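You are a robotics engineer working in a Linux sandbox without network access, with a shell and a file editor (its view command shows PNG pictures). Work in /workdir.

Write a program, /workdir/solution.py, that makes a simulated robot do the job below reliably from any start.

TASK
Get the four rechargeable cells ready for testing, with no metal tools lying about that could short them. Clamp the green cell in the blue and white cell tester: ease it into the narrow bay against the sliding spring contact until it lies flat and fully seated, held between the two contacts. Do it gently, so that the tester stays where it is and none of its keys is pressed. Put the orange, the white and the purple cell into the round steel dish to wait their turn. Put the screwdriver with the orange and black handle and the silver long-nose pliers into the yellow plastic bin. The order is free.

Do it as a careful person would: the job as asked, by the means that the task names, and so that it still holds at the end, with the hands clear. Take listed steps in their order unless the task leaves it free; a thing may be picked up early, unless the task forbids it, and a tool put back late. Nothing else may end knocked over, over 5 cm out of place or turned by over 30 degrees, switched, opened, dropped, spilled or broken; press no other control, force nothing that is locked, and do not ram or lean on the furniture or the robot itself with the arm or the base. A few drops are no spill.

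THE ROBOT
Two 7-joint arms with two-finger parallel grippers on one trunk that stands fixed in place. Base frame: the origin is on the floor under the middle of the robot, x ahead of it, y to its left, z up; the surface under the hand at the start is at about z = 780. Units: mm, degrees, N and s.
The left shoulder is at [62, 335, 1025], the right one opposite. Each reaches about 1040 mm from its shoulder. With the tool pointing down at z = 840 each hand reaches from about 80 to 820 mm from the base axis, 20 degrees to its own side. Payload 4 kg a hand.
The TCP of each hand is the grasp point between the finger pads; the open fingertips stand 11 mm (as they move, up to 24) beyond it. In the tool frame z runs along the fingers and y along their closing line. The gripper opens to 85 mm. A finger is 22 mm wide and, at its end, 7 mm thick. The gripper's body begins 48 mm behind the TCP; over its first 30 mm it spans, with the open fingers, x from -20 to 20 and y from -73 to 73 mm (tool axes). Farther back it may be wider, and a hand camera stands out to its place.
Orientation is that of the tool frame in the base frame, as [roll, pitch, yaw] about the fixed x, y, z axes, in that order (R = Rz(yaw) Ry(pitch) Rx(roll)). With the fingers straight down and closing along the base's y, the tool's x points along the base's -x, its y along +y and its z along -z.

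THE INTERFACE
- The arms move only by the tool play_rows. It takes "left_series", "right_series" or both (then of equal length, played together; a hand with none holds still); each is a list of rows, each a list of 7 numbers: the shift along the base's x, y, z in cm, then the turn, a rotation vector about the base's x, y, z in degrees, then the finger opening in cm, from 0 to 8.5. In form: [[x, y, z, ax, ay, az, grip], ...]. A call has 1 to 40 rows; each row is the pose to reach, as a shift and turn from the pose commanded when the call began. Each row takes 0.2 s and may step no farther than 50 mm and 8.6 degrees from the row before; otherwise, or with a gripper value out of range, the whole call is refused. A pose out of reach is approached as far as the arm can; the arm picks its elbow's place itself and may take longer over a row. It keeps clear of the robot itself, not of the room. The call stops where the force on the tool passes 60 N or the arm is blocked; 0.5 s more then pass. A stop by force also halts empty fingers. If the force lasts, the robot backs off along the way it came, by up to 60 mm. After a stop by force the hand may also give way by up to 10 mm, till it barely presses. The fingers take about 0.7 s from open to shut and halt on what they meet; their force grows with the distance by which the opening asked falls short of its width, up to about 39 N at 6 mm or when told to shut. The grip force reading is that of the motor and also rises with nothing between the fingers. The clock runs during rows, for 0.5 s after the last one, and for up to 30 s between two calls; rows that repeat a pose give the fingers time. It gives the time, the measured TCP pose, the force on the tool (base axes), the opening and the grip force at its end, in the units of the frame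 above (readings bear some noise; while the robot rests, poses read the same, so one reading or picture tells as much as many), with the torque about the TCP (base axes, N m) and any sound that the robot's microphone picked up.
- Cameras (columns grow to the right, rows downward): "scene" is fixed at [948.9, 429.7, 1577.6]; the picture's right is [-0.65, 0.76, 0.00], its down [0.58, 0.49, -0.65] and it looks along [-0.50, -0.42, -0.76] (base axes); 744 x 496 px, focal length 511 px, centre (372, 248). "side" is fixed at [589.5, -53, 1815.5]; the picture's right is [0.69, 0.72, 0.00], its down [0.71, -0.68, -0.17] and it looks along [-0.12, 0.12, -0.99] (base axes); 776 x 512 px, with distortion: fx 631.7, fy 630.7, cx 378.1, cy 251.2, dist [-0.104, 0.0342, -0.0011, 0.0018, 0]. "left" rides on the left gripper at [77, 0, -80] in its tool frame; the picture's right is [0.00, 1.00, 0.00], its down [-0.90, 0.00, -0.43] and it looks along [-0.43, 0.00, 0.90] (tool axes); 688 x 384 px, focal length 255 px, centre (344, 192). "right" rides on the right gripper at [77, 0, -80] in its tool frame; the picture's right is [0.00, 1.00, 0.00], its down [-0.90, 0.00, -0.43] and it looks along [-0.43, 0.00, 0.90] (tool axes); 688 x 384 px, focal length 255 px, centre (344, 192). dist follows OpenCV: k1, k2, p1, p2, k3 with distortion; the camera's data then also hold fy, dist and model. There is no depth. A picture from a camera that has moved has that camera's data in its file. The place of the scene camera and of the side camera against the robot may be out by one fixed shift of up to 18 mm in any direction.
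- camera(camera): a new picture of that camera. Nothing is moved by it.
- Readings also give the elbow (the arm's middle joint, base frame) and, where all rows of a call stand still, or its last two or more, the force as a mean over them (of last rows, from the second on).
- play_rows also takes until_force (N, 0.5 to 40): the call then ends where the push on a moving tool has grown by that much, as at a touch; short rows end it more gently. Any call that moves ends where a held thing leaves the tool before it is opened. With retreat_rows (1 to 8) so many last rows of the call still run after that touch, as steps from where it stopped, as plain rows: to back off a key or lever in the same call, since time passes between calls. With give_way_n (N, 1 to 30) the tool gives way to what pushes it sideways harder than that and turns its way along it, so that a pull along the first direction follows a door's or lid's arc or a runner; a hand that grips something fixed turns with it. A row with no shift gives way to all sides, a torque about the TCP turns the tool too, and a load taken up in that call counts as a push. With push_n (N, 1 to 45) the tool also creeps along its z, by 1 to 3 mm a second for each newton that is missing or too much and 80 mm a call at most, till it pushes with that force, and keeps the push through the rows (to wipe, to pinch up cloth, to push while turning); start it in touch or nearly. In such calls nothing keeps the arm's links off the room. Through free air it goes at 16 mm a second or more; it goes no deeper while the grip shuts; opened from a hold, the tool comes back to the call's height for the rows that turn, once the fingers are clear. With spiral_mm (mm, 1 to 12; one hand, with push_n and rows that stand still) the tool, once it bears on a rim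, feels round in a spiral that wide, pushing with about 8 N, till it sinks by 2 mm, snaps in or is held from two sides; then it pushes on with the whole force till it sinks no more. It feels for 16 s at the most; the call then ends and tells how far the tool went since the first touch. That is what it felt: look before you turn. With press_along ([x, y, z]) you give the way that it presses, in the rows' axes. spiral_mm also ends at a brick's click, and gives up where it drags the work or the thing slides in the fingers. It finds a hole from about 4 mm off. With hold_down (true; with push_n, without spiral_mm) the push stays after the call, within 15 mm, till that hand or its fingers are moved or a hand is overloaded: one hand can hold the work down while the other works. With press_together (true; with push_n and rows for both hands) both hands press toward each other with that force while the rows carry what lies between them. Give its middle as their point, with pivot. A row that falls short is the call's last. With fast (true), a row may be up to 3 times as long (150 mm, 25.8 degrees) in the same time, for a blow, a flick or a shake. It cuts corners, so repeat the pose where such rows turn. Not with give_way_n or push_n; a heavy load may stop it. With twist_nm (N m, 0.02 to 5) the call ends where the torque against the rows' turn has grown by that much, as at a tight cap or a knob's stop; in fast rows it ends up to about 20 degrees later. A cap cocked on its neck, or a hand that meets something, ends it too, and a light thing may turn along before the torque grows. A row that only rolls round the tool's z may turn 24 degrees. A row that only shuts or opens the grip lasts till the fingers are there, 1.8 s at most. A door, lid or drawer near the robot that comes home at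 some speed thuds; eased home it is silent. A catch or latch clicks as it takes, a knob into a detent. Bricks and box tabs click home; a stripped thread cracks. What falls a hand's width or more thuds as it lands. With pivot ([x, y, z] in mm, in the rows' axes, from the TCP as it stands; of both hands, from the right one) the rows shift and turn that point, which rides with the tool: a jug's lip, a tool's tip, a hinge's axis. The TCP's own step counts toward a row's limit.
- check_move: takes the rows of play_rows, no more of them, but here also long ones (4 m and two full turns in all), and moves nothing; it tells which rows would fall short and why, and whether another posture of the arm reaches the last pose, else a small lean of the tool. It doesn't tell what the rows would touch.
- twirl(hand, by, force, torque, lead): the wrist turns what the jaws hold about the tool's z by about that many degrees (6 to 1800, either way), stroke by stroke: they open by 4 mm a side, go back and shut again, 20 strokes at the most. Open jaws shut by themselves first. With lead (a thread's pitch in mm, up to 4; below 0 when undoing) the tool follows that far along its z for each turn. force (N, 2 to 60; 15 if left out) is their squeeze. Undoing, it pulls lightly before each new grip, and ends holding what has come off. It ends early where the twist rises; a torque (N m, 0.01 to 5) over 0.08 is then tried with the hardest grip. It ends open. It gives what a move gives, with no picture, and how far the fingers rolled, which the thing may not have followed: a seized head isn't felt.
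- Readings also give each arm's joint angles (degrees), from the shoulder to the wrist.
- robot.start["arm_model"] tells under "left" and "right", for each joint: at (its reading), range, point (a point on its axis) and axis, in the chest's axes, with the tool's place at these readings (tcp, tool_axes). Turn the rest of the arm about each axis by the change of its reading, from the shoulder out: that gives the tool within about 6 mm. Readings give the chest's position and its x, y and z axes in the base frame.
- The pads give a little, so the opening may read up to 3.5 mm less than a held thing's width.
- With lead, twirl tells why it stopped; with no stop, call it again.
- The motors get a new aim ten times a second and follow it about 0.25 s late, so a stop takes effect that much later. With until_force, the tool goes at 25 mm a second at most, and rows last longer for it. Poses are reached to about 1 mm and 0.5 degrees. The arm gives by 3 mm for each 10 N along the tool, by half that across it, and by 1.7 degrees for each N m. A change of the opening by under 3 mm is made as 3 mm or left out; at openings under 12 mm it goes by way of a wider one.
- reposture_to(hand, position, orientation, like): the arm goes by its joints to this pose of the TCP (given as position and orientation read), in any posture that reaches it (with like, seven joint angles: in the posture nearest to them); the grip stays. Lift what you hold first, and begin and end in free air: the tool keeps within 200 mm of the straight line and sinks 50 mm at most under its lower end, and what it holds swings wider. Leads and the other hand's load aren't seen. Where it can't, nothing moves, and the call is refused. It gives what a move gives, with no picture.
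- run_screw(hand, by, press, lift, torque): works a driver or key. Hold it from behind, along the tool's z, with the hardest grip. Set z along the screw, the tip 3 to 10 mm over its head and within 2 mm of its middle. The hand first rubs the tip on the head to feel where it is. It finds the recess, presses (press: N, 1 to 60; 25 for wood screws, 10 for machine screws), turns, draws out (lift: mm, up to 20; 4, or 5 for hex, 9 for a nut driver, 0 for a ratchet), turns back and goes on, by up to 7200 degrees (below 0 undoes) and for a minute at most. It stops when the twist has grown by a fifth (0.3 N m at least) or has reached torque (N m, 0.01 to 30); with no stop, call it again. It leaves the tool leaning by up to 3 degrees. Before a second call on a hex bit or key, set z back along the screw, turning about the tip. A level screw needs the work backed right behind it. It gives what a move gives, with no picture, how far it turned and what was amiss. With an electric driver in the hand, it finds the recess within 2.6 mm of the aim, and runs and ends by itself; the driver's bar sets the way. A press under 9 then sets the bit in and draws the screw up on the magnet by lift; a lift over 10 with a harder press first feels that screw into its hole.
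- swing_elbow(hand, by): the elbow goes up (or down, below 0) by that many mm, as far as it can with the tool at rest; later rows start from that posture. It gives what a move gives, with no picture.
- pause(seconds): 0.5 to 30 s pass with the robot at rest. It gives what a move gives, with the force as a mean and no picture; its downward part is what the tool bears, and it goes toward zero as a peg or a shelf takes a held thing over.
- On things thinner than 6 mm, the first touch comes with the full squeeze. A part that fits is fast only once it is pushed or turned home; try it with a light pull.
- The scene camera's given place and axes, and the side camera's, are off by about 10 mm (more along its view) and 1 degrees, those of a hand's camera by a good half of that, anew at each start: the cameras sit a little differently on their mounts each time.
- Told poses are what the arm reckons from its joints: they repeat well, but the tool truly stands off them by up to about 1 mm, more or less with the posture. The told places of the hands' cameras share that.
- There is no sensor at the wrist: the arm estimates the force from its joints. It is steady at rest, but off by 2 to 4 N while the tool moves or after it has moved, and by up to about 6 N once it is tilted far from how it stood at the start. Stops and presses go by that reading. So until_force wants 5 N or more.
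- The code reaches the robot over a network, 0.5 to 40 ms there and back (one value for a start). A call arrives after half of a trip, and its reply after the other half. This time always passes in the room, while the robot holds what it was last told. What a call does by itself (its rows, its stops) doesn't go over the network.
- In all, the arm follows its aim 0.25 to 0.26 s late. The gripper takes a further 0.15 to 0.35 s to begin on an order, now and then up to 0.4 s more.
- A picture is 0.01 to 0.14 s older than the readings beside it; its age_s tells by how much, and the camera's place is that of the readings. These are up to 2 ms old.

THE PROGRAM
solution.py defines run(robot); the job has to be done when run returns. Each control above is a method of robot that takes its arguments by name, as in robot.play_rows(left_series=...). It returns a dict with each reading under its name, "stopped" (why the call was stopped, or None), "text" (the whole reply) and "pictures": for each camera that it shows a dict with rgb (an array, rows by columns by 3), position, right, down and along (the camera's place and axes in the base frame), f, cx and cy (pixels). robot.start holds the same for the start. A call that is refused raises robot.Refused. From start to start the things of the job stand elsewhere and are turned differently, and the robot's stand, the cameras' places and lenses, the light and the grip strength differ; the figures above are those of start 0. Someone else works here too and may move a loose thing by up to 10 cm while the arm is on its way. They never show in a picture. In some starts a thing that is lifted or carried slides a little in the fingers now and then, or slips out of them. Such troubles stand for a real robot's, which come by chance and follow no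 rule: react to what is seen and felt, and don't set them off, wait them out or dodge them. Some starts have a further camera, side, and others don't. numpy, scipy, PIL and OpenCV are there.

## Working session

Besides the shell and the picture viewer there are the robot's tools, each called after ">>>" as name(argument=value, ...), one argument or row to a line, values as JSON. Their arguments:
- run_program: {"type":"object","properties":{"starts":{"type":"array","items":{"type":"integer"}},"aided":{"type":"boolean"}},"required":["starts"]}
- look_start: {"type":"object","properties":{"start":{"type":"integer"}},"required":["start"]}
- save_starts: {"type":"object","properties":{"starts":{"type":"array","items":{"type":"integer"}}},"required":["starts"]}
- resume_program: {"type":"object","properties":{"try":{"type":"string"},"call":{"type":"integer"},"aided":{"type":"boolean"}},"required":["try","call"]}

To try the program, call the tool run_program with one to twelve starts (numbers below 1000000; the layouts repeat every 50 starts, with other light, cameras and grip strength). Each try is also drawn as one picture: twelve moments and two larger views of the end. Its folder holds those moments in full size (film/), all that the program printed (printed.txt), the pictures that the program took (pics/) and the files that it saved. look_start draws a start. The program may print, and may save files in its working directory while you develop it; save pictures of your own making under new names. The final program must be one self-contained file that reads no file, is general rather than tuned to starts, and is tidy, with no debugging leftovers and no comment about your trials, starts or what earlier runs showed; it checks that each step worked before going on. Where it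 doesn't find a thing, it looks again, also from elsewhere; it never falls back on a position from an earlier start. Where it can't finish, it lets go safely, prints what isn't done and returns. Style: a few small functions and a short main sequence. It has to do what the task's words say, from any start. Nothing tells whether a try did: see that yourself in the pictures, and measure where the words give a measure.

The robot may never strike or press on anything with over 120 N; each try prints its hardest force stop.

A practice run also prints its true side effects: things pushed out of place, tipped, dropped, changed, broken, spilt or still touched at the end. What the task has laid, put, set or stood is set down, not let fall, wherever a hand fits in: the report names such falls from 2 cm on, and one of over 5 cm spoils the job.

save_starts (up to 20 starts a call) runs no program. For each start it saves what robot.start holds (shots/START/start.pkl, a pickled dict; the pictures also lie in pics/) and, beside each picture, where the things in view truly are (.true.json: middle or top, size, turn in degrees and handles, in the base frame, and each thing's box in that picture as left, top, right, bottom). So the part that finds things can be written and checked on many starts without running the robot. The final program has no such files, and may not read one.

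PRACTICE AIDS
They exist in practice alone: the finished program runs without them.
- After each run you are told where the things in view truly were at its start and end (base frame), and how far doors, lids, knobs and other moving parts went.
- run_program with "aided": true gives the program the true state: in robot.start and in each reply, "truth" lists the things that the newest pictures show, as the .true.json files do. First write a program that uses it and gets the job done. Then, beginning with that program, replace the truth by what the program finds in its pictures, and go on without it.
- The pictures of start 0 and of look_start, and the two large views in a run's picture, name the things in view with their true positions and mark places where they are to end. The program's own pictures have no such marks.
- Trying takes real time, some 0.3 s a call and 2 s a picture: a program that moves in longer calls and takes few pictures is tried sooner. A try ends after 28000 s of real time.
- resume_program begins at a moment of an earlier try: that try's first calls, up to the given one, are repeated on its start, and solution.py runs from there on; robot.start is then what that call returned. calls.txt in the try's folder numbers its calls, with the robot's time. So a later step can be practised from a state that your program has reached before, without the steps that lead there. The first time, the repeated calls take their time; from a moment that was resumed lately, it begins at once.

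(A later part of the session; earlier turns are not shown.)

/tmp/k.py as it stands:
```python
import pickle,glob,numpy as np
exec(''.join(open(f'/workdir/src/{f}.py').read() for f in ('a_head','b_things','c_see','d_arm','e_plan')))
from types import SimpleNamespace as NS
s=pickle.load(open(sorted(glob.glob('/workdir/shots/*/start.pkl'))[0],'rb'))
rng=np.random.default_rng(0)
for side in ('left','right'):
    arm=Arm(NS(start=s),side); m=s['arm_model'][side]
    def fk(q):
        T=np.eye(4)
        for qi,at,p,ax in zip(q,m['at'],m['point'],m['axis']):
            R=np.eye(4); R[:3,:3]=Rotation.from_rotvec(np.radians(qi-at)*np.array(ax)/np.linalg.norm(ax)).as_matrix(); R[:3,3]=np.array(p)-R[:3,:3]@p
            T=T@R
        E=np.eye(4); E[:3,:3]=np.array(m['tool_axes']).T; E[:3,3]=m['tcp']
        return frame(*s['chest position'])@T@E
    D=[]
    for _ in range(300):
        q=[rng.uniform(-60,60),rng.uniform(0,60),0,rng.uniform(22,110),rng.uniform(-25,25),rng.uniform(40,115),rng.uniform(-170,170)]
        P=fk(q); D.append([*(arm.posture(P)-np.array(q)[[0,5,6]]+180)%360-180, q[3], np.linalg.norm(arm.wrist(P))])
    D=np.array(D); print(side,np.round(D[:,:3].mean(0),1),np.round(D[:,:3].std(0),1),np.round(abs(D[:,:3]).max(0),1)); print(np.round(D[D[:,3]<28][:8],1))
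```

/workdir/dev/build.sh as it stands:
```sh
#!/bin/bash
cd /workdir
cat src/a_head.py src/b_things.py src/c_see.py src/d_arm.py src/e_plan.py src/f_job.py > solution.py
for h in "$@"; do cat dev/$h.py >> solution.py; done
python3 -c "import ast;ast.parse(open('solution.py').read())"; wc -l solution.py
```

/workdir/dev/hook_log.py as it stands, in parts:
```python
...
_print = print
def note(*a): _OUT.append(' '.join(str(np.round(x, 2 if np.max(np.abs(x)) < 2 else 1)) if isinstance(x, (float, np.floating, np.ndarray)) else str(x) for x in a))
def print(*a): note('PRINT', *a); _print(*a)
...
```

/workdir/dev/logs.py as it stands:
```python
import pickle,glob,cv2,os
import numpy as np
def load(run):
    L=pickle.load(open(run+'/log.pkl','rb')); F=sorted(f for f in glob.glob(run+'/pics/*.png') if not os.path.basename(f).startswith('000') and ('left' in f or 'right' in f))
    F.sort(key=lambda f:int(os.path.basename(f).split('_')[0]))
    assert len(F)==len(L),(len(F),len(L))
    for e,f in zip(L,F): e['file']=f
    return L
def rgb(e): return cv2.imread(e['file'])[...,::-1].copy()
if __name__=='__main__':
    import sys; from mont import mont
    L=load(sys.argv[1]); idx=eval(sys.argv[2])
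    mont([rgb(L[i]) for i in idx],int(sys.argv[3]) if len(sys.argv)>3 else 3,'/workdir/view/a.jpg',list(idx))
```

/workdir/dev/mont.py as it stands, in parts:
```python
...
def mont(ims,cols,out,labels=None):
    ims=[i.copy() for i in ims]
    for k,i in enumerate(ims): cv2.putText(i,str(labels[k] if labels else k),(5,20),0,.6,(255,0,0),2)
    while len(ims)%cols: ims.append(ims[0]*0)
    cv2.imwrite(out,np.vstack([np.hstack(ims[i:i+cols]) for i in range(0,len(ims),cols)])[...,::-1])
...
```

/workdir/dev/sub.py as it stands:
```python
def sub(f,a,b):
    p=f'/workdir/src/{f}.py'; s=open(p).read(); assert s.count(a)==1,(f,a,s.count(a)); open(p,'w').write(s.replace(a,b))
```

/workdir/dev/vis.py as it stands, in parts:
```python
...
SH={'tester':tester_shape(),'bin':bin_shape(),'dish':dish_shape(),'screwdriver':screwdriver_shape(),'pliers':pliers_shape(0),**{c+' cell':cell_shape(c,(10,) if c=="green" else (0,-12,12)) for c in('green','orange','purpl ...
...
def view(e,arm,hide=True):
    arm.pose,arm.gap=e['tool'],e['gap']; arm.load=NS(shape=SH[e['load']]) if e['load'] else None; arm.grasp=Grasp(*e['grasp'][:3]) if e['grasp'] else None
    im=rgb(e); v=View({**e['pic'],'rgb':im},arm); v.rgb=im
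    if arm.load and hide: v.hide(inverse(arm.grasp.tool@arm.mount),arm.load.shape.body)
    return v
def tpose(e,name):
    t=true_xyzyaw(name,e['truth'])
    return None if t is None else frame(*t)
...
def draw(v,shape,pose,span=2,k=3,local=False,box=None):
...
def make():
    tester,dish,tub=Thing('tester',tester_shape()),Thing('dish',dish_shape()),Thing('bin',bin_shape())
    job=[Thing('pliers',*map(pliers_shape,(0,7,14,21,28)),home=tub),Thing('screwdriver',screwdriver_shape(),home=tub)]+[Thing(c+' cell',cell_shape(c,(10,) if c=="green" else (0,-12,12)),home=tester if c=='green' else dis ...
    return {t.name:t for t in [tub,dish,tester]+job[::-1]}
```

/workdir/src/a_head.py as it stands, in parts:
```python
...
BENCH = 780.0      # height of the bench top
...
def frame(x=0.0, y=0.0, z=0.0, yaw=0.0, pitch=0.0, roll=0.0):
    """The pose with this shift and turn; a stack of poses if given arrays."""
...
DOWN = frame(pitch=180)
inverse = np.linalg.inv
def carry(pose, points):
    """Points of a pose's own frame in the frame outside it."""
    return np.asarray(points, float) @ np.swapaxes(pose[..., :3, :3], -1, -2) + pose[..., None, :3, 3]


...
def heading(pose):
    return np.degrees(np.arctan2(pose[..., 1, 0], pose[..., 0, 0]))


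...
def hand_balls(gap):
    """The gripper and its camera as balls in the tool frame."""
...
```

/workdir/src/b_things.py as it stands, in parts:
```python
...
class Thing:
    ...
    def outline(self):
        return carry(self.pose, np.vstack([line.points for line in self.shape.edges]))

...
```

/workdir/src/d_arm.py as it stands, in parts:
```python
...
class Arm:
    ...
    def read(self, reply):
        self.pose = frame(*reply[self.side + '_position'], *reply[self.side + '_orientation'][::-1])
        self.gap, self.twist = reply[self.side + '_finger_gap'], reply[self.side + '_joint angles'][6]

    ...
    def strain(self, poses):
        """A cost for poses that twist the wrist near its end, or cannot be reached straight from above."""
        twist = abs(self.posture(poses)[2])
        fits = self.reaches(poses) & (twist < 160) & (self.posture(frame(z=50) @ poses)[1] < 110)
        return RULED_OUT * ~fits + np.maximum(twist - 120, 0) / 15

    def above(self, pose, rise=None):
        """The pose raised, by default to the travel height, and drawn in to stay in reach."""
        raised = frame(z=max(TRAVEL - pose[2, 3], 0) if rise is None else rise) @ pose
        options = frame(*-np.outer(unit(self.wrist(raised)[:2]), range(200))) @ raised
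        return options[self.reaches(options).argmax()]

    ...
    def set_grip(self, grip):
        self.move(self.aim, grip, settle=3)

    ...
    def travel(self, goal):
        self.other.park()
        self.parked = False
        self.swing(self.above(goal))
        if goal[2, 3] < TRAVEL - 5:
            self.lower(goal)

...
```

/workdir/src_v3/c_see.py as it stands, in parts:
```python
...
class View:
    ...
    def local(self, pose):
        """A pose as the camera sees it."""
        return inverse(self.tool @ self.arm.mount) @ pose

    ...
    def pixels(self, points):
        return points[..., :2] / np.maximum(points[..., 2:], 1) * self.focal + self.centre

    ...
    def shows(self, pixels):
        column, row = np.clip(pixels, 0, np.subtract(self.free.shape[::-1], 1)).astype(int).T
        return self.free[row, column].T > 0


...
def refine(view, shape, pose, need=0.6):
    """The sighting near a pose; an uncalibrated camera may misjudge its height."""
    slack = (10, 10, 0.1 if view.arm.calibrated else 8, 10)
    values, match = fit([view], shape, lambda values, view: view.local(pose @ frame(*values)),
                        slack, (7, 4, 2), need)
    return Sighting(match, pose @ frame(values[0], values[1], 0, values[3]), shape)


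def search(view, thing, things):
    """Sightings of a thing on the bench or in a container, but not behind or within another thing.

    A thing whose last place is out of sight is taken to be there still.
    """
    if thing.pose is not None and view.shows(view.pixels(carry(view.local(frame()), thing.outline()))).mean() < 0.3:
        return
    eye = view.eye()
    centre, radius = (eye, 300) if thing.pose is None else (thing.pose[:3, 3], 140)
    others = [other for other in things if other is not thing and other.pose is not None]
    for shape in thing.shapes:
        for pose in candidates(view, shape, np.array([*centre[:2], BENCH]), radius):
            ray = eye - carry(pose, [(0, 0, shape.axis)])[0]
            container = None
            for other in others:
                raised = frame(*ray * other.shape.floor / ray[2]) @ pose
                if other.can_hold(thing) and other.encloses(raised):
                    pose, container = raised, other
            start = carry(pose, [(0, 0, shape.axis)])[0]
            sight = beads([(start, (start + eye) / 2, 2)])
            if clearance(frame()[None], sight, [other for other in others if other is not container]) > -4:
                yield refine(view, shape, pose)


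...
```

```bash
cd /workdir/runs; for r in 063_start12 063_start3 063_start26; do echo == $r; grep -E "stopped in|SPOT bin.*(JUMP|BAD)|PRINT|^JOB" $r/log.txt | sed 's/\/follow//; s/ j7.*stopped in/ STOP/' | cut -c1-170; done; cd /workdir/dev; python3 - <<'EOF'
import sys,re; sys.path.insert(0,'/workdir/dev')
from vis import *
ims=[];lab=[]
L=load('/workdir/runs/063_start26')
for i,e in enumerate(L):
    t=e['truth'].get('white rechargeable cell',{}).get('centre')
    if t and t[0]<300 and t[2]<800 and 'scan' in e['tag']:
        im=rgb(e); q=(inverse(e['tool']@e['mount'])@[*t,1])[:3]; px=q[:2]/q[2]*e['pic']['f']+[e['pic']['cx'],e['pic']['cy']]
        ims.append(cv2.resize(cv2.getRectSubPix(im,(105,105),tuple(map(float,px))),(210,210))); lab.append(f"{i} {e['side'][0]} z{e['tool'][2,3]:.0f}")
print(lab); mont(ims[:12],6,'/workdir/view/a.jpg',lab)
EOF
```

```text
== 063_start12
JOB screwdriver
JOB white cell
JOB purple cell
    SPOT bin 0.86 [257.3 251.9 780. ] 37.2 err [129.8 -76.9   0. ] -123.8 BAD JUMP 151 
JOB green cell
== 063_start3
JOB screwdriver
JOB white cell
   378.5 right pick_up/lower/move [402.   24.  912.4] gap 66.0 F [-0.4  0.6  0.1] STOP row 10 (right hand): the force on the tool changed by as much as was asked; the 
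PRINT white cell: the hand met something
   485.1 right put_back/lower/move [458.3  82.3 929.1] gap 50.1 F [-0.1  0.3  1.1] STOP row 8 (right hand): the force on the tool changed by as much as was asked; the  
JOB purple cell
JOB green cell
JOB purple cell
== 063_start26
    SPOT bin 0.91 [390.5 169.5 780. ] 0.42 err [5.5 4.5 0. ] 0.4 BAD  
JOB screwdriver
PRINT screwdriver: the screwdriver moved
   333.6 left put_back/lower/move [526.4 136.2 921.6] gap 50.2 F [-0.3 -1.3  1.8] STOP row 9 (left hand): the force on the tool changed by as much as was asked; the c 
JOB white cell
PRINT white cell: it has slipped from the fingers
JOB purple cell
   688.8 right put_back/lower/move [499.1  78.5 930.6] gap 50.5 F [-2.  -0.3  0. ] STOP row 8 (right hand): the force on the tool changed by as much as was asked; the  
JOB green cell
   799.5 right put_back/lower/move [312.9  -6.2 810.3] gap 48.6 F [-2.6 -0.6 -0.2] STOP row 19 (right hand): the force on the tool changed by as much as was asked; the 
JOB white cell
JOB green cell
PRINT green cell: the green cell moved
PRINT Not done: the white cell could not be seen to lie in the dish.
['46 l z1008', '47 l z1007', '48 r z990', '49 r z990', '50 l z1078', '51 l z1076', '52 r z1019', '53 r z1019', '54 l z1057', '55 l z1058', '56 r z1090', '57 r z1089', '58 l z977', '59 l z977', '60 r z1069', '61 r z1068', '65 l z1007', '66 l z1006', '67 r z990', '68 r z990', '78 l z1078', '79 l z1077', '80 r z1019', '81 r z1019', '82 l z1057', '83 l z1056', '84 r z1089', '85 r z1089', '86 l z977', '87 l z977', '88 r z1070', '89 r z1070', '90 l z1007', '91 l z1008', '92 r z990', '93 r z990', '94 l z1077', '95 l z1076', '96 r z1019', '97 r z1020', '98 l z1057', '99 l z1057', '100 r z1090', '101 r z1089', '102 l z977', '103 l z977', '104 r z1069', '105 r z1069',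 '106 l z1007', '107 l z1007', '108 r z990', '109 r z990']
```

View /workdir/view/a.jpg

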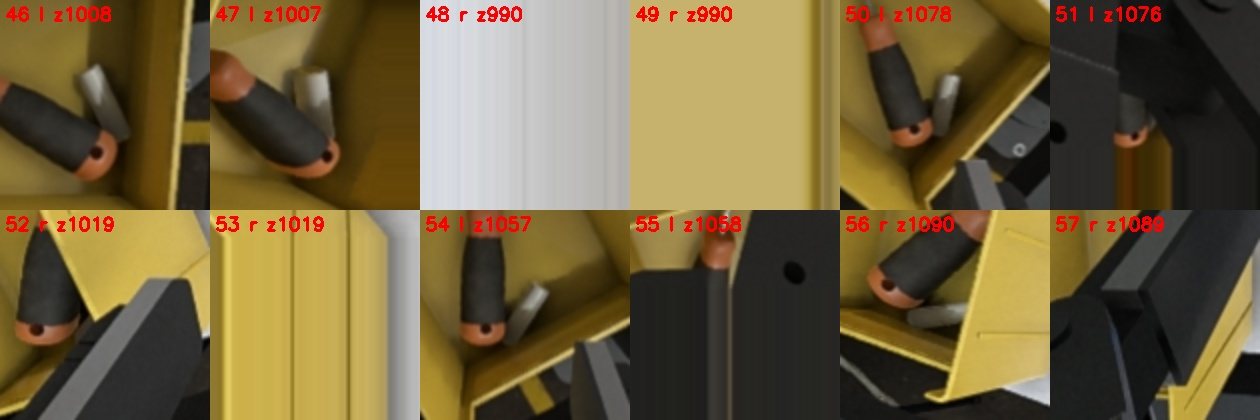

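```bash
cd /workdir/dev; cat > hit.py <<'EOF'
import sys,re; sys.path.insert(0,'/workdir/dev')
from vis import *
for run in sys.argv[1:]:
    L=load('/workdir/runs/'+run); lines=open(f'/workdir/runs/{run}/log.txt').read().split('\n'); look=0
    for k,l in enumerate(lines):
        if l.startswith('LOOK'): look=int(l.split()[1])
        if 'stopped in' in l and 'lower' in l:
            p=np.array(re.search(r'\[(.*?)\]',l)[1].split(),float)
            if p[2]<850: continue
            print(run,l[:75]); print('   ',[x.strip()[:90] for x in lines[:k] if 'GRASP' in x][-2:])
            e=L[look]; B=next(tpose(x,'bin') for x in L[look::-1] if tpose(x,'bin') is not None)
            print('    last look',e['tag'],e['tool'][:3,3].round(),Rotation.from_matrix((e['tool']@DOWN)[:3,:3]).as_euler('xyz',degrees=True).round(),'bin',B[:3,3],heading(B).round(),'known',e['known']['bin'][:2,3].round(1), e['grasp'] and e['grasp'][0])
            if 'pick_up' in l: T=e['tool'].copy()
            else:
                m=[re.search(r'cramped',x) for x in lines]; T=None
            if T is not None:
                T[:3,3]=p; rim=np.vstack([np.linspace((*a,top),(*b,top),60) for a,b,r,top in SH['bin'].walls]); q=carry(inverse(T)@B,rim); H=hand_balls(e['gap'])
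                d=np.linalg.norm(q[:,None]-H[:,:3],axis=-1)-H[:,3]; i,j=np.unravel_index(d.argmin(),d.shape); print('    nearest',d.min().round(1),'rim pt',q[i].round(),'ball',H[j].round())
                print('    rim in tool frame:',q[np.argsort(np.hypot(q[:,0],q[:,1]))[:40:4]].round().tolist())
EOF
python3 hit.py 063_start3 063_start26 062_start3
```

```text
063_start3    378.5 right pick_up/lower/move/follow [402.   24.  912.4] gap 66.0 F [-0
    ['GRASP left -21.9 [ -0.  -10.4  23.6] [  0. -32.  90.] 50', 'GRASP right -21.9 [ -0.  -10.4  23.6] [  0. -32.  90.] 50']
    last look bring_home/pick_up/confirm/look [401.  24. 990.] [  0. -32.  96.] bin [334. 123. 780.] -1.0 known [330.3 122.9] -13.020651228377224
    nearest 2.4 rim pt [-13. -37.  17.] ball [ -8. -36.  14.   4.]
    rim in tool frame: [[-17.0, -2.0, 19.0], [-16.0, -10.0, 19.0], [-15.0, -18.0, 18.0], [-14.0, -26.0, 17.0], [-13.0, -33.0, 17.0], [-12.0, -41.0, 16.0], [-17.0, -45.0, 19.0], [-21.0, -46.0, 22.0], [-27.0, -47.0, 25.0], [-33.0, -48.0, 29.0]]
063_start3    485.1 right put_back/lower/move/follow [458.3  82.3 929.1] gap 50.1 F [-
    ['GRASP left -21.5 [  0.  -10.4  23.6] [ -0. -32.  90.] 50', 'GRASP right -20.1 [  0.  -10.4  23.6] [  0.  32. -90.] 50']
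    last look transfer/pick_up/lift/look [ 454. -118.  991.] [  0.  25. -90.] bin [334. 124. 780.] -1.0 known [333.4 123.8] -12.74660390984378
063_start26    333.6 left put_back/lower/move/follow [526.4 136.2 921.6] gap 50.2 F [-0
    ['GRASP left 7.3 [ 0.   1.6 28.4] [-7.  0. -0.] 32', 'GRASP right 7.3 [ 0.   1.6 28.4] [-7.  0. -0.] 32']
    last look transfer/pick_up/lift/look [647. -83. 990.] [ -0.  20. 166.] bin [385. 165. 780.] 0.0 known [384.4 165.2] -21.965274310249743
063_start26    688.8 right put_back/lower/move/follow [499.1  78.5 930.6] gap 50.5 F [-
    ['GRASP left -6.0 [ 0.  -6.1 23.8] [  0. -20.  90.] 50', 'GRASP right -6.0 [ 0.  -6.1 23.8] [  0. -20.  90.] 50']
    last look transfer/pick_up/lift/look [391.  -8. 990.] [ -3. -20. -35.] bin [385. 165. 780.] 0.0 known [385.4 164.6] -21.566283775383397
062_start3    395.9 left pick_up/lower/move/follow [283.9  22.7 910.7] gap 66.3 F [-1.
    ['GRASP left -47.6 [  1.2 -14.4  24.1] [  3. -40.  90.] 50', 'GRASP right -69.4 [ 23.5 -12.6  31.6] [-25. -25. 180.] 14']
    last look bring_home/pick_up/confirm/look [285.  23. 990.] [  3. -40.  73.] bin [334. 124. 780.] -1.0 known [332.9 122.3] -9.25
    nearest 2.2 rim pt [-11.  38.  18.] ball [-8. 37. 14.  4.]
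    rim in tool frame: [[-18.0, 4.0, 23.0], [-20.0, -4.0, 24.0], [-21.0, -12.0, 25.0], [-23.0, -19.0, 26.0], [-25.0, -27.0, 27.0], [-26.0, -34.0, 28.0], [-28.0, -42.0, 29.0], [-30.0, -50.0, 30.0], [-31.0, -57.0, 31.0], [-5.0, 71.0, 15.0]]
062_start3    480.9 right put_back/lower/move/follow [458.6  82.3 928.4] gap 50.1 F [ 
    ['GRASP left -47.6 [  1.2 -14.4  24.1] [  3. -40.  90.] 50', 'GRASP right -69.4 [ 23.5 -12.6  31.6] [-25. -25. 180.] 14']
    last look transfer/pick_up/lift/look [ 458. -117.  991.] [  0. -25.  90.] bin [334. 127. 780.] -2.0 known [333.3 123.3] -10.327749803842954
```

```bash
cd /workdir/dev; grep -B8 -A22 "JUMP 151" ../runs/063_start12/log.txt | grep -E "LOOK|SPOT bin|JOB" | cut -c1-120; python3 - <<'EOF'
import sys,re; sys.path.insert(0,'/workdir/dev')
from vis import *
L=load('/workdir/runs/063_start12'); look=0
for l in open('/workdir/runs/063_start12/log.txt'):
    if l.startswith('LOOK'): look=int(l.split()[1])
    if 'JUMP 151' in l: break
e=L[look]; arm=NS(mount=e['mount'],calibrated=True); v=view(e,arm); B=e['known']['bin']
print(look,refine(v,SH['bin'],B,0.3).match, v.shows(v.pixels(carry(v.local(B),np.vstack([l.points for l in SH['bin'].edges])))).mean())
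F=frame(257.3,251.9,780,37.2); print(refine(v,SH['bin'],F).match)
mont([draw(v,SH['bin'],B,k=1),draw(v,SH['bin'],F,k=1)],2,'/workdir/view/a.jpg',['known','false'])
EOF
```

```text
LOOK 48 transfer/pick_up/confirm/look
    SPOT bin 0.80 [354.4 136.9 780. ] 161.5 err [0.6 0.3 0. ] 0.5  
LOOK 49 transfer/pick_up/confirm/look
    SPOT bin 0.86 [257.3 251.9 780. ] 37.2 err [129.8 -76.9   0. ] -123.8 BAD JUMP 151 
JOB green cell
LOOK 50 survey/scan/overlook/look
LOOK 51 survey/scan/overlook/look
LOOK 52 survey/scan/overlook/look
LOOK 53 survey/scan/overlook/look
49 0.47411949406189435 0.4657534246575342
0.47539712708063714
```

View /workdir/view/a.jpg

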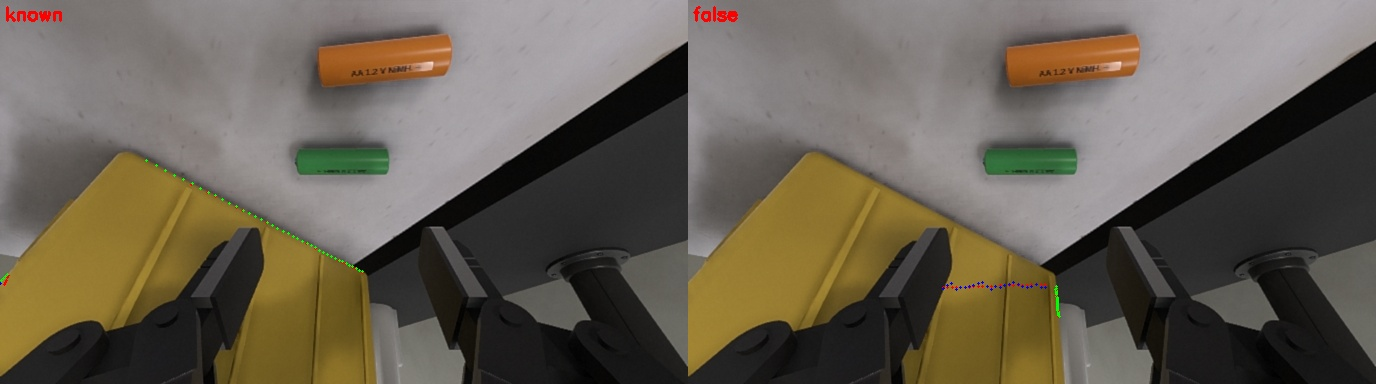

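```bash
cd /workdir/dev; python3 - <<'EOF'
from sub import sub
sub('c_see','''    A thing whose last place is out of sight is taken to be there still.
    """
    if thing.pose is not None and view.shows(view.pixels(carry(view.local(frame()), thing.outline()))).mean() < 0.3:
        return
    eye = view.eye()
''','''    A thing whose last place is out of sight, or is seen too flatly, is taken to be there still.
    """
    eye = view.eye()
    if thing.pose is not None:
        shown = view.shows(view.pixels(carry(view.local(frame()), thing.outline())))
        if shown.mean() < 0.3 or eye[2] < BENCH + thing.shape.axis + 80:
            return
''')
EOF
cat > wb.py <<'EOF'
import sys,re; sys.path.insert(0,'/workdir/dev')
from vis import *
L=load('/workdir/runs/063_start26'); ims=[]
for i in (46,50,54,58,78,82,86):
    e=L[i]; arm=NS(mount=e['mount'],calibrated=True); v=view(e,arm); T=make()
    for k in ('bin','dish','tester','screwdriver'): T[k].pose=e['known'][k]
    P=tpose(e,'white cell'); P[2,3]=783.5
    s=refine(v,SH['white cell'],P); found=[(round(x.match,2),x.pose[:2,3].round().tolist()) for x in search(v,T['white cell'],list(T.values()))]
    px=v.pixels(carry(v.local(P),[(-15,0,7),(0,0,7),(15,0,7)])).astype(int)
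    print(i,round(s.match,2),found[:3],[v.rgb[r,c].tolist() for c,r in px],[round(float(v.maps['white'][1][r,c]),1) for c,r in px])
    ims.append(draw(v,SH['white cell'],s.pose,box=180))
mont(ims,7,'/workdir/view/a.jpg')
EOF
python3 wb.py
```

```text
46 0.46 [(np.float64(0.35), [650.0, 332.0]), (np.float64(0.5), [590.0, 242.0]), (np.float64(0.37), [664.0, 239.0])] [[56, 51, 40], [76, 69, 53], [152, 151, 139]] [0.0, 0.4, 1.0]
50 0.48 [(np.float64(0.4), [580.0, 352.0]), (np.float64(0.58), [324.0, -70.0]), (np.float64(0.08), [685.0, 365.0])] [[60, 52, 39], [74, 67, 55], [155, 151, 139]] [0.0, 0.4, 1.0]
54 0.51 [(np.float64(0.5), [444.0, -61.0]), (np.float64(0.61), [324.0, -70.0]), (np.float64(0.29), [574.0, 355.0])] [[50, 45, 32], [81, 72, 54], [156, 155, 145]] [0.0, 0.5, 1.0]
58 0.5 [(np.float64(0.5), [444.0, -61.0]), (np.float64(0.57), [279.0, 46.0]), (np.float64(0.52), [261.0, 30.0])] [[64, 59, 44], [81, 75, 58], [154, 152, 140]] [0.0, 0.6, 1.0]
78 0.51 [(np.float64(0.34), [579.0, 358.0]), (np.float64(0.61), [324.0, -70.0]), (np.float64(0.18), [684.0, 360.0])] [[66, 57, 43], [81, 74, 60], [167, 163, 150]] [0.0, 0.6, 1.0]
82 0.52 [(np.float64(0.54), [324.0, -70.0]), (np.float64(0.32), [575.0, 350.0]), (np.float64(0.56), [579.0, 243.0])] [[57, 51, 40], [82, 74, 58], [162, 161, 151]] [0.0, 0.6, 1.0]
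86 0.46 [(np.float64(0.52), [261.0, 30.0]), (np.float64(0.56), [280.0, 45.0])] [[64, 58, 44], [82, 75, 58], [151, 148, 136]] [0.0, 0.6, 1.0]
```

```bash
cd /workdir/dev; for k in 1 2 3 4; do echo "-- $k"; sed -n '2,12p' hook_exp$k.py | cut -c1-170; done
```

```text
-- 1
# ======== grip experiment
import random
def run(robot):
    robot = _Robot(robot)
    left, right = arms = Arm(robot, 'left'), Arm(robot, 'right')
    left.other, right.other = right, left
    tub = Thing('bin', bin_shape()); pl = Thing('pliers', pliers_shape(0), home=tub); sd = Thing('screwdriver', screwdriver_shape(), home=tub)
    arm = left
    def T(name):
        t = true_xyzyaw(name, _TRUTH); return t and frame(t[0], t[1], 780, t[3])
    def snap(): robot.camera(camera='scene'); return _TRUTH.get('long-nose pliers')
-- 2
# ======== seating experiment
def run(robot):
    robot = _Robot(robot)
    left, right = arms = Arm(robot, 'left'), Arm(robot, 'right')
    left.other, right.other = right, left
    tester = Thing('tester', tester_shape()); cell = Thing('green cell', cell_shape('green'), home=tester); arm = right
    def tr(n): return _TRUTH.get(n)
    def cellpose():
        t = tr('green rechargeable cell'); c = t['centre']; return frame(c[0], c[1], c[2] - 7, t['yaw'] + 90 + 180 * (t['tilt'] > 90))
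    def goto(p, **k):
        if abs((heading(arm.aim @ DOWN) - heading(p @ DOWN) + 180) % 360 - 180) > 100: arm.travel(arm.above(p))
-- 3
def run(robot):
    robot = _Robot(robot)
    left, right = arms = Arm(robot, 'left'), Arm(robot, 'right')
    left.other, right.other = right, left; left.parked = True; arm = right
    T = frame(400.3, -204.3, 780, 11.1)
    for yaw in (90, 270, 0):
        arm.travel(T @ frame(z=75, yaw=yaw, pitch=-10) @ DOWN); arm.look()
        _print(_TRUTH.get('tester spring contact'), _TRUTH.get('green rechargeable cell'))
-- 4
# ======== seat recovery experiment
_OFF = [[-5, 7, -9, 0], [6, -4, 12, 0], [-7, 4.5, -12, 0]][int(_tm.time()) % 3]
_approach0 = approach
def approach(arm, *a):
    _approach0(arm, *a); off = _OFF.pop(0) if _OFF else 0; t = arm.grasp.tool; arm.true_tool = t
    _print('attempt with offset', off); arm.grasp = arm.grasp._replace(tool=frame(x=off * np.sign(t[0, 0])) @ t)
_transfer1 = transfer
def transfer(arms, thing, *a):
    if thing.name != 'green cell': thing.done = True; return
    _transfer1(arms, thing, *a)
def recheck(*a): pass
```

```bash
cd /workdir; cat > dev/hook_exp9.py <<'EOF'

# ======== drop each thing once on its way
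_approach0, _DROPPED = approach, []
def approach(arm, target, rise, things):
    thing = arm.load
    if thing.name not in _DROPPED:
        _DROPPED.append(thing.name); rng = np.random.default_rng(int(thing.pose[0, 3] * 100)); share = rng.uniform(0.15, 0.85)
        goal = arm.above(thing.home.pose @ target); mid = goal.copy(); mid[:3, 3] = arm.aim[:3, 3] + share * (goal[:3, 3] - arm.aim[:3, 3])
        turn = Rotation.from_matrix(goal[:3, :3] @ arm.aim[:3, :3].T).as_rotvec()
        mid[:3, :3] = Rotation.from_rotvec(turn * share).as_matrix() @ arm.aim[:3, :3]
        if arm.strain(mid[None])[0] > 50: mid[:3, :3] = goal[:3, :3]
        arm.travel(arm.above(mid)); arm.set_grip(arm.gap + 12); arm.set_grip(0); note('DROP', thing.name, mid[:2, 3])
    _approach0(arm, target, rise, things)
def print(*a):
    note('PRINT', *a)
    if 'Not done' in a[0] or 'Stopped' in a[0] or 'Traceback' in a[0]: _print(*a)
EOF
cat > dev/drops.py <<'EOF'
import sys,glob,pickle,re
N={'pliers':'long-nose pliers','screwdriver':'cross screwdriver',**{c+' cell':c+' rechargeable cell' for c in('white','purple','orange','green')}}
S={'lost sight':'lost','slipped':'slip','no room':'room','met some':'met','not take':'miss','look right':'odd','truer':'truer','moved':'moved','slid':'slid','cut short':'cut'}
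for r in sorted(glob.glob(f'/workdir/runs/{sys.argv[1]}_*')):
    L=pickle.load(open(r+'/log.pkl','rb')); T=open(r+'/log.txt').read(); look=0; print(r.split('/')[-1])
    for l in T.split('\n'):
        if l.startswith('LOOK'): look=int(l.split()[1])
        m=re.match(r'DROP (.*?) \[',l)
        if m:
            k=m[1]; t=next(((i,e['truth'][N[k]]) for i,e in enumerate(L) if i>look and N[k] in e['truth']),(0,{}))
            tr=[next((v for s,v in S.items() if s in x),x) for x in re.findall(f'PRINT {k}: (.*)',T)]
            print('  ',k,t[0],t[1].get('centre'),'tilt',t[1].get('tilt'),' '.join(tr),'NOT DONE' if f'Not done: the {k}' in T else '')
EOF
dev/build.sh tr hook_log hook_exp9
```

```text
1144 solution.py
```

>>> run_program(
  starts=[5,18,31,44],
  aided=true,
)

```text
start 5: the program ran to its end; ended at 874 s after 343 calls; force stops 0; side effects: white cell was dropped, not set down; pliers was dropped, not set down; white rechargeable cell was let fall 11 cm into its place; long-nose pliers was let fall 18 cm into its place; picture: runs/064_start5/film.png
truly, at the start (base frame, mm): green rechargeable cell middle [292.0, -41.0, 787.0], turned 19.0 degrees; cell tester bay top [414.0, -207.0, 798.0], turned -78.0 degrees; orange rechargeable cell middle [288.0, -129.0, 787.0], turned 34.0 degrees; steel parts dish middle [570.0, 110.0, 801.0], turned -90.0 degrees; white rechargeable cell middle [580.0, -145.0, 787.0], turned -95.0 degrees; purple rechargeable cell middle [359.0, -103.0, 787.0], turned 140.0 degrees; cross screwdriver middle [541.0, -55.0, 795.0], turned 170.0 degrees; hardware bin middle [335.0, 115.0, 842.0], turned -90.0 degrees; long-nose pliers middle [705.0, 81.0, 783.0], turned -180.0 degrees; tester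 off button middle [408.0, -229.0, 800.0], slid to -0.0 (shut 0.0, open 2.0); tester zero button middle [420.0, -226.0, 800.0], slid to -0.0 (shut 0.0, open 2.0); tester hold button middle [432.0, -225.0, 800.0], slid to -0.0 (shut 0.0, open 2.0); tester test button middle [445.0, -223.0, 800.0], slid to -0.0 (shut 0.0, open 2.0); tester on button middle [459.0, -221.0, 800.0], slid to -0.0 (shut 0.0, open 2.0); blue and white cell tester middle [455.0, -209.0, 795.0], turned -90.0 degrees; shielding bag with spare parts middle [356.0, -229.0, 786.0], turned -90.0 degrees
truly, at the end (base frame, mm): green rechargeable cell middle [414.0, -207.0, 805.0], turned 102.0 degrees; cell tester bay top [413.0, -207.0, 798.0], turned -78.0 degrees; orange rechargeable cell middle [546.0, 97.0, 801.0], turned -2.0 degrees; steel parts dish middle [570.0, 110.0, 801.0], turned -90.0 degrees; white rechargeable cell middle [584.0, 71.0, 801.0], turned -66.0 degrees; purple rechargeable cell middle [579.0, 142.0, 801.0], turned -42.0 degrees; cross screwdriver middle [337.0, 86.0, 801.0], turned -10.0 degrees; hardware bin middle [335.0, 115.0, 842.0], turned -90.0 degrees; long-nose pliers middle [364.0, 92.0, 787.0], turned -147.0 degrees; red link wire middle [278.0, -560.0, 849.0]; red link wire middle [281.0, -549.0, 846.0]; black link wire middle [270.0, -556.0, 846.0]; sensor wire middle [347.0, -482.0, 835.0]; black link wire middle [284.0, -561.0, 839.0]; fan wire middle [316.0, -580.0, 839.0]; red meter wire middle [325.0, -586.0, 835.0]
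truly, parts that move: tester off button slides from 0 (shut) to 2 (open) mm: -0 at the start, -0 to -0 on the way, -0 at the end; tester zero button slides from 0 (shut) to 2 (open) mm: -0 at the start, -0 to -0 on the way, -0 at the end; tester hold button slides from 0 (shut) to 2 (open) mm: -0 at the start, -0 to -0 on the way, -0 at the end; tester test button slides from 0 (shut) to 2 (open) mm: -0 at the start, -0 to -0 on the way, -0 at the end; tester on button slides from 0 (shut) to 2 (open) mm: -0 at the start, -0 to -0 on the way, -0 at the end; pliers handle turns from 0 (shut) to 28 (open) degrees: -0 at the start, -0 to -0 on the way, 0 at the end; alcohol spray trigger turns from 0 (shut) to 20 (open) degrees: -0 at the start, -0 to -0 on the way, -0 at the end; tester spring contact slides from 0 (shut) to 4 (open) mm: -0 at the start, -0 to 0.5 on the way, 0.5 at the end

start 18: the program ran to its end; ended at 1268 s after 529 calls; force stops 0; side effects: white cell was dropped, not set down; pliers was dropped, not set down; white rechargeable cell was let fall 15 cm into its place; long-nose pliers was let fall 14 cm into its place; picture: runs/064_start18/film.png
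truly, at the start (base frame, mm): green rechargeable cell middle [267.0, -27.0, 787.0], turned 80.0 degrees; cell tester bay top [414.0, -207.0, 798.0], turned -78.0 degrees; orange rechargeable cell middle [287.0, -112.0, 787.0], turned -150.0 degrees; steel parts dish middle [545.0, 124.0, 801.0], turned 47.0 degrees; white rechargeable cell middle [600.0, -150.0, 787.0], turned -90.0 degrees; purple rechargeable cell middle [353.0, -94.0, 787.0], turned 7.0 degrees; cross screwdriver middle [541.0, -77.0, 795.0], turned -20.0 degrees; hardware bin middle [300.0, 115.0, 842.0], turned -95.0 degrees; long-nose pliers middle [792.0, 155.0, 783.0], turned 69.0 degrees; tester off button middle [408.0, -229.0, 800.0], slid to -0.0 (shut 0.0, open 2.0); tester zero button middle [420.0, -226.0, 800.0], slid to -0.0 (shut 0.0, open 2.0); inlet wire middle [314.0, -343.0, 817.0]; tester hold button middle [432.0, -225.0, 800.0], slid to -0.0 (shut 0.0, open 2.0); tester test button middle [445.0, -223.0, 800.0], slid to -0.0 (shut 0.0, open 2.0); earth wire middle [325.0, -333.0, 806.0]; shielding bag with spare parts middle [356.0, -230.0, 786.0], turned -90.0 degrees
truly, at the end (base frame, mm): green rechargeable cell middle [414.0, -207.0, 805.0], turned -78.0 degrees; cell tester bay top [413.0, -207.0, 798.0], turned -78.0 degrees; orange rechargeable cell middle [573.0, 98.0, 808.0], turned 29.0 degrees; steel parts dish middle [545.0, 124.0, 801.0], turned 47.0 degrees; white rechargeable cell middle [585.0, -99.0, 805.0], turned -17.0 degrees; purple rechargeable cell middle [512.0, 136.0, 801.0], turned -160.0 degrees; cross screwdriver middle [293.0, 103.0, 799.0], turned -35.0 degrees; hardware bin middle [300.0, 115.0, 842.0], turned -95.0 degrees; long-nose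 pliers middle [522.0, 94.0, 816.0], turned 83.0 degrees; red link wire middle [278.0, -560.0, 849.0]; red link wire middle [281.0, -549.0, 846.0]; black link wire middle [270.0, -556.0, 846.0]; sensor wire middle [347.0, -482.0, 835.0]; black link wire middle [284.0, -561.0, 839.0]; fan wire middle [316.0, -580.0, 839.0]; red meter wire middle [325.0, -586.0, 835.0]
truly, parts that move: tester off button slides from 0 (shut) to 2 (open) mm: -0 at the start, -0 to -0 on the way, -0 at the end; tester zero button slides from 0 (shut) to 2 (open) mm: -0 at the start, -0 to -0 on the way, -0 at the end; tester hold button slides from 0 (shut) to 2 (open) mm: -0 at the start, -0 to -0 on the way, -0 at the end; tester test button slides from 0 (shut) to 2 (open) mm: -0 at the start, -0 to -0 on the way, -0 at the end; pliers handle turns from 0 (shut) to 28 (open) degrees: -0 at the start, -0 to 8.5 on the way, 0.7 at the end; tester on button slides from 0 (shut) to 2 (open) mm: -0 at the start, -0 to -0 on the way, -0 at the end; alcohol spray trigger turns from 0 (shut) to 20 (open) degrees: -0 at the start, -0 to -0 on the way, -0 at the end; tester spring contact slides from 0 (shut) to 4 (open) mm: -0 at the start, -0 to 0.5 on the way, 0.5 at the end
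Not done: the pliers could not be seen to lie in the bin.
Not done: the white cell could not be seen to lie in the dish.

start 31: the program ran to its end; ended at 1262 s after 474 calls; force stops 0; side effects: white cell was dropped, not set down; orange cell was dropped, not set down; green cell was dropped, not set down; purple cell was dropped, not set down; screwdriver was dropped, not set down; cross screwdriver was let fall 12 cm into its place; picture: runs/064_start31/film.png
truly, at the start (base frame, mm): green rechargeable cell middle [323.0, -61.0, 787.0], turned 47.0 degrees; cell tester bay top [464.0, -207.0, 798.0], turned -78.0 degrees; orange rechargeable cell middle [359.0, -147.0, 787.0], turned -115.0 degrees; steel parts dish middle [620.0, 110.0, 801.0], turned -90.0 degrees; white rechargeable cell middle [577.0, -135.0, 787.0], turned 95.0 degrees; purple rechargeable cell middle [420.0, -110.0, 787.0], turned -90.0 degrees; cross screwdriver middle [580.0, -40.0, 795.0], turned -10.0 degrees; hardware bin middle [385.0, 115.0, 842.0], turned -90.0 degrees; long-nose pliers middle [770.0, 17.0, 783.0], turned 168.0 degrees; tester off button middle [458.0, -229.0, 800.0], slid to -0.0 (shut 0.0, open 2.0); tester zero button middle [470.0, -226.0, 800.0], slid to -0.0 (shut 0.0, open 2.0); tester hold button middle [482.0, -225.0, 800.0], slid to -0.0 (shut 0.0, open 2.0); tester test button middle [495.0, -223.0, 800.0], slid to -0.0 (shut 0.0, open 2.0); tester on button middle [509.0, -221.0, 800.0], slid to -0.0 (shut 0.0, open 2.0); shielding bag with spare parts middle [406.0, -230.0, 786.0], turned -90.0 degrees; inlet wire middle [364.0, -343.0, 817.0]
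truly, at the end (base frame, mm): green rechargeable cell middle [442.0, 30.0, 787.0], turned -75.0 degrees; cell tester bay top [464.0, -208.0, 798.0], turned -78.0 degrees; orange rechargeable cell middle [586.0, 100.0, 801.0], turned -178.0 degrees; steel parts dish middle [620.0, 110.0, 801.0], turned -90.0 degrees; white rechargeable cell middle [615.0, 77.0, 801.0], turned 140.0 degrees; purple rechargeable cell middle [602.0, 134.0, 801.0], turned -119.0 degrees; cross screwdriver middle [432.0, 88.0, 856.0], turned 11.0 degrees; hardware bin middle [386.0, 119.0, 842.0], turned -88.0 degrees; long-nose pliers middle [358.0, 117.0, 787.0], turned -121.0 degrees; black link wire middle [320.0, -556.0, 846.0]; red link wire middle [328.0, -560.0, 849.0]; red link wire middle [331.0, -549.0, 846.0]; black link wire middle [334.0, -561.0, 839.0]; yellow control board middle [273.0, -550.0, 815.0], turned -90.0 degrees; sensor wire middle [397.0, -482.0, 835.0]; fan wire middle [366.0, -580.0, 839.0]
truly, parts that move: tester off button slides from 0 (shut) to 2 (open) mm: -0 at the start, -0 to -0 on the way, -0 at the end; tester zero button slides from 0 (shut) to 2 (open) mm: -0 at the start, -0 to -0 on the way, -0 at the end; tester hold button slides from 0 (shut) to 2 (open) mm: -0 at the start, -0 to -0 on the way, -0 at the end; tester test button slides from 0 (shut) to 2 (open) mm: -0 at the start, -0 to -0 on the way, -0 at the end; tester on button slides from 0 (shut) to 2 (open) mm: -0 at the start, -0 to -0 on the way, -0 at the end; pliers handle turns from 0 (shut) to 28 (open) degrees: -0 at the start, -0 to 2.5 on the way, 0 at the end; mains fan rotor turns from 0 (shut) to 360 (open) degrees: -0 at the start, -0 to -0 on the way, -0 at the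 end; tester spring contact slides from 0 (shut) to 4 (open) mm: -0 at the start, -0 to -0 on the way, -0 at the end
Not done: the screwdriver could not be seen to lie in the bin.
Not done: the green cell could not be seen to lie in the tester.

start 44: the program ran to its end; ended at 838 s after 329 calls; force stops 0; side effects: white cell was dropped, not set down; pliers was dropped, not set down; white rechargeable cell was let fall 16 cm into its place; long-nose pliers was let fall 17 cm into its place; picture: runs/064_start44/film.png
truly, at the start (base frame, mm): green rechargeable cell middle [383.0, -60.0, 787.0], turned -71.0 degrees; cell tester bay top [464.0, -207.0, 798.0], turned -78.0 degrees; orange rechargeable cell middle [347.0, -118.0, 787.0], turned 159.0 degrees; steel parts dish middle [620.0, 110.0, 801.0], turned -90.0 degrees; white rechargeable cell middle [663.0, -138.0, 787.0], turned -143.0 degrees; purple rechargeable cell middle [420.0, -110.0, 787.0], turned -90.0 degrees; cross screwdriver middle [580.0, -40.0, 795.0], turned -10.0 degrees; hardware bin middle [385.0, 115.0, 842.0], turned -90.0 degrees; long-nose pliers middle [766.0, 14.0, 783.0], turned -155.0 degrees; shielding bag with spare parts middle [406.0, -230.0, 786.0], turned -90.0 degrees; mains fan rotor middle [323.0, -303.0, 800.0], turned to -0.0 degrees (shut 0.0, open 360.0); inlet wire middle [364.0, -343.0, 817.0]; earth wire middle [375.0, -333.0, 806.0]; black barrel plug middle [412.0, -275.0, 785.0], turned -92.0 degrees; brown live wire middle [362.0, -346.0, 806.0]; black mains panel middle [317.0, -307.0, 799.0], turned -90.0 degrees
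truly, at the end (base frame, mm): green rechargeable cell middle [465.0, -206.0, 805.0], turned -78.0 degrees; cell tester bay top [464.0, -207.0, 798.0], turned -78.0 degrees; orange rechargeable cell middle [596.0, 85.0, 801.0], turned 166.0 degrees; steel parts dish middle [620.0, 110.0, 801.0], turned -90.0 degrees; white rechargeable cell middle [608.0, 147.0, 801.0], turned -44.0 degrees; purple rechargeable cell middle [641.0, 85.0, 801.0], turned -13.0 degrees; cross screwdriver middle [380.0, 102.0, 799.0], turned -30.0 degrees; hardware bin middle [386.0, 115.0, 842.0], turned -90.0 degrees; long-nose pliers middle [417.0, 96.0, 788.0], turned -36.0 degrees; black link wire middle [320.0, -556.0, 846.0]; red link wire middle [328.0, -560.0, 849.0]; red link wire middle [331.0, -549.0, 846.0]; black link wire middle [334.0, -561.0, 839.0]; yellow control board middle [273.0, -550.0, 815.0], turned -90.0 degrees; sensor wire middle [397.0, -482.0, 835.0]; fan wire middle [366.0, -580.0, 839.0]
truly, parts that move: mains fan rotor turns from 0 (shut) to 360 (open) degrees: -0 at the start, -0 to -0 on the way, -0 at the end; pliers handle turns from 0 (shut) to 28 (open) degrees: -0 at the start, -0 to 2.2 on the way, 2.2 at the end; tester on button slides from 0 (shut) to 2 (open) mm: -0 at the start, -0 to -0 on the way, -0 at the end; tester off button slides from 0 (shut) to 2 (open) mm: -0 at the start, -0 to -0 on the way, -0 at the end; tester zero button slides from 0 (shut) to 2 (open) mm: -0 at the start, -0 to -0 on the way, -0 at the end; tester hold button slides from 0 (shut) to 2 (open) mm: -0 at the start, -0 to -0 on the way, -0 at the end; tester test button slides from 0 (shut) to 2 (open) mm: -0 at the start, -0 to -0 on the way, -0 at the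 end; tester spring contact slides from 0 (shut) to 4 (open) mm: -0 at the start, -0 to 0.5 on the way, 0.5 at the end
```

```bash
cd /workdir/dev; python3 drops.py 064
```

```text
064_start18
   pliers 19 [527.0, 94.0, 815.0] tilt 22 slip lost NOT DONE
   screwdriver 39 [435.0, -95.0, 795.0] tilt 0 slip moved 
   white cell 49 [585.0, -99.0, 805.0] tilt 90 slip lost NOT DONE
   purple cell 69 [408.0, -17.0, 787.0] tilt 141 slip moved 
   orange cell 79 [486.0, -3.0, 787.0] tilt 24 slip lost 
   green cell 93 [393.0, -110.0, 787.0] tilt 135 slip lost 
064_start31
   pliers 19 [669.0, -52.0, 792.0] tilt 15 slip moved 
   screwdriver 29 [429.0, 85.0, 857.0] tilt 60 slip lost NOT DONE
   white cell 49 [593.0, -110.0, 787.0] tilt 12 slip moved 
   purple cell 59 [502.0, -34.0, 787.0] tilt 27 slip moved 
   orange cell 69 [546.0, -30.0, 787.0] tilt 25 slip lost 
   green cell 83 [442.0, 30.0, 787.0] tilt 45 slip moved met met met met met met met met met met met met met met NOT DONE
064_start44
   pliers 19 [417.0, 96.0, 788.0] tilt 180 slip lost 
   screwdriver 27 [567.0, -54.0, 795.0] tilt 0 slip moved 
   white cell 37 [608.0, 147.0, 801.0] tilt 170 slip lost 
   purple cell 45 [473.0, -79.0, 787.0] tilt 8 slip moved 
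   orange cell 55 [469.0, -73.0, 787.0] tilt 20 slip moved 
   green cell 65 [453.0, -94.0, 787.0] tilt 29 slip moved 
064_start5
   pliers 19 [364.0, 92.0, 787.0] tilt 0 slip lost 
   screwdriver 27 [471.0, -108.0, 795.0] tilt 22 slip moved 
   white cell 37 [584.0, 71.0, 801.0] tilt 12 slip lost 
   purple cell 45 [444.0, -32.0, 787.0] tilt 20 slip moved 
   orange cell 55 [446.0, -28.0, 787.0] tilt 20 slip lost 
   green cell 69 [370.0, -63.0, 787.0] tilt 40 slip moved 
```

```bash
cd /workdir/runs; for r in 064_start31 064_start5; do echo == $r; awk '/JOB white/,/JOB green/' $r/log.txt | awk '/JOB green/{exit} 1' | grep -E "put_away/lower|pick_up/set_grip|DROP|pick_up/lift/move" | sed 's/\/follow//; s/ j7.*//' | cut -c1-110 | grep -v -E "lift/move|gap (29|30)"; done; cat 064_start31/printed.txt | tail -5; grep -l "dropped" */printed.txt */*.txt 2>/dev/null | head; ls 064_start31; awk '/JOB green/{p=1} p' 064_start31/log.txt | grep -E "GRASP right|stopped" | sed 's/\/follow//; s/ j7.*//' | cut -c1-110 | head -16
```

```text
== 064_start31
   426.6 right pick_up/set_grip/move [ 594.8 -133.3  807.9] gap 14.3 F [ 1.1 -0.7  4. ]
DROP white cell [576.9 -42.8]
   486.4 left pick_up/set_grip/move [ 593.2 -110.4  807.5] gap 13.9 F [-0.2  1.  -0.9]
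   505.6 left put_away/lower/move [615.4  76.7 821.9] gap 13.9 F [-0.7  1.  -0.7]
   535.4 left pick_up/set_grip/move [ 419.3 -110.   807.8] gap 13.9 F [-0.1  0.4 -0.3]
DROP purple cell [499.9 -34.3]
   596.7 left pick_up/set_grip/move [501.8 -33.4 807.1] gap 13.9 F [-0.8  0.3 -0.7]
   613.6 left put_away/lower/move [604.1 138.5 821.6] gap 13.9 F [ 0.   0.9 -1.5]
   642.6 left pick_up/set_grip/move [ 359.3 -147.4  807.2] gap 14.3 F [0.  0.  0.6]
DROP orange cell [538.  -23.4]
   742.7 left pick_up/set_grip/move [546.1 -29.9 807.2] gap 14.3 F [-0.2  1.1 -0.6]
   761.0 left put_away/lower/move [590.9 100.1 821.5] gap 13.9 F [-1.4  0.4 -0.7]
== 064_start5
   351.1 left pick_up/set_grip/move [ 577.3 -144.7  807.7] gap 14.0 F [ 1.8  1.4 -0.1]
DROP white cell [565.6  40.7]
   431.6 left pick_up/set_grip/move [ 359.3 -102.9  806.9] gap 14.4 F [1.3 0.4 1.4]
DROP purple cell [445.3 -34.2]
   501.6 left pick_up/set_grip/move [444.2 -32.9 807.6] gap 14.0 F [0.7 1.2 0.4]
   523.8 left put_away/lower/move [577.2 145.7 821.8] gap 14.0 F [0.8 1.7 1.2]
   562.0 right pick_up/set_grip/move [ 288.1 -128.9  807.3] gap 14.4 F [-0.6  0.2  0.5]
DROP orange cell [449.7 -25.2]
   650.1 left pick_up/set_grip/move [446.5 -28.8 807.3] gap 13.7 F [1.4 0.7 0.6]
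   674.2 left put_away/lower/move [545.5  97.2 821.5] gap 13.7 F [0.6 1.  0.3]
Not done: the screwdriver could not be seen to lie in the bin.
Not done: the green cell could not be seen to lie in the tester.
calls.txt
film
film.png
log.pkl
log.txt
pics
printed.txt
solution.py
    GRASP right 7.5 [10.   0.  27.5] [ 0. -0. -0.] 14
    GRASP right 7.5 [-10.    0.   27.5] [  0.  -0. 180.] 14
    GRASP right -46.9 [ 1.2 14.4 24.1] [ -3. -40. -90.] 50
   839.5 right pick_up/lower/move [446.2  16.9 913.1] gap 66.0 F [-2.9 -2.7  2.7]
    GRASP right -47.2 [ 1.2 14.4 24.1] [ 3. 40. 90.] 50
   859.1 right pick_up/lower/move [445.1  17.4 913.3] gap 66.0 F [-1.7 -3.4 -1. ]
    GRASP right -46.6 [ 1.2 14.4 24.1] [ -3. -40. -90.] 50
   879.4 right pick_up/lower/move [444.9  16.7 912.7] gap 66.0 F [-3.6 -2.4 -0.7]
    GRASP right -45.8 [ 1.2 14.4 24.1] [ 3. 40. 90.] 50
   899.6 right pick_up/lower/move [445.6  17.  912.2] gap 66.0 F [-0.8 -4.4  2.2]
    GRASP right -48.1 [ 1.2 14.4 24.1] [ -3. -40. -90.] 50
   920.3 right pick_up/lower/move [444.2  16.1 912.1] gap 66.0 F [-0.4 -1.3  0.8]
    GRASP right -38.8 [ 0.  13.4 23. ] [ 0. 40. 90.] 50
   940.5 right pick_up/lower/move [446.6  18.  913.3] gap 66.0 F [-1.3 -3.3  1.1]
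    GRASP right -36.9 [ 0.  13.4 23. ] [  0. -40. -90.] 50
   1103.3 right pick_up/lower/move [445.3  17.7 912.9] gap 66.0 F [-2.3 -1.4  2.5]
```

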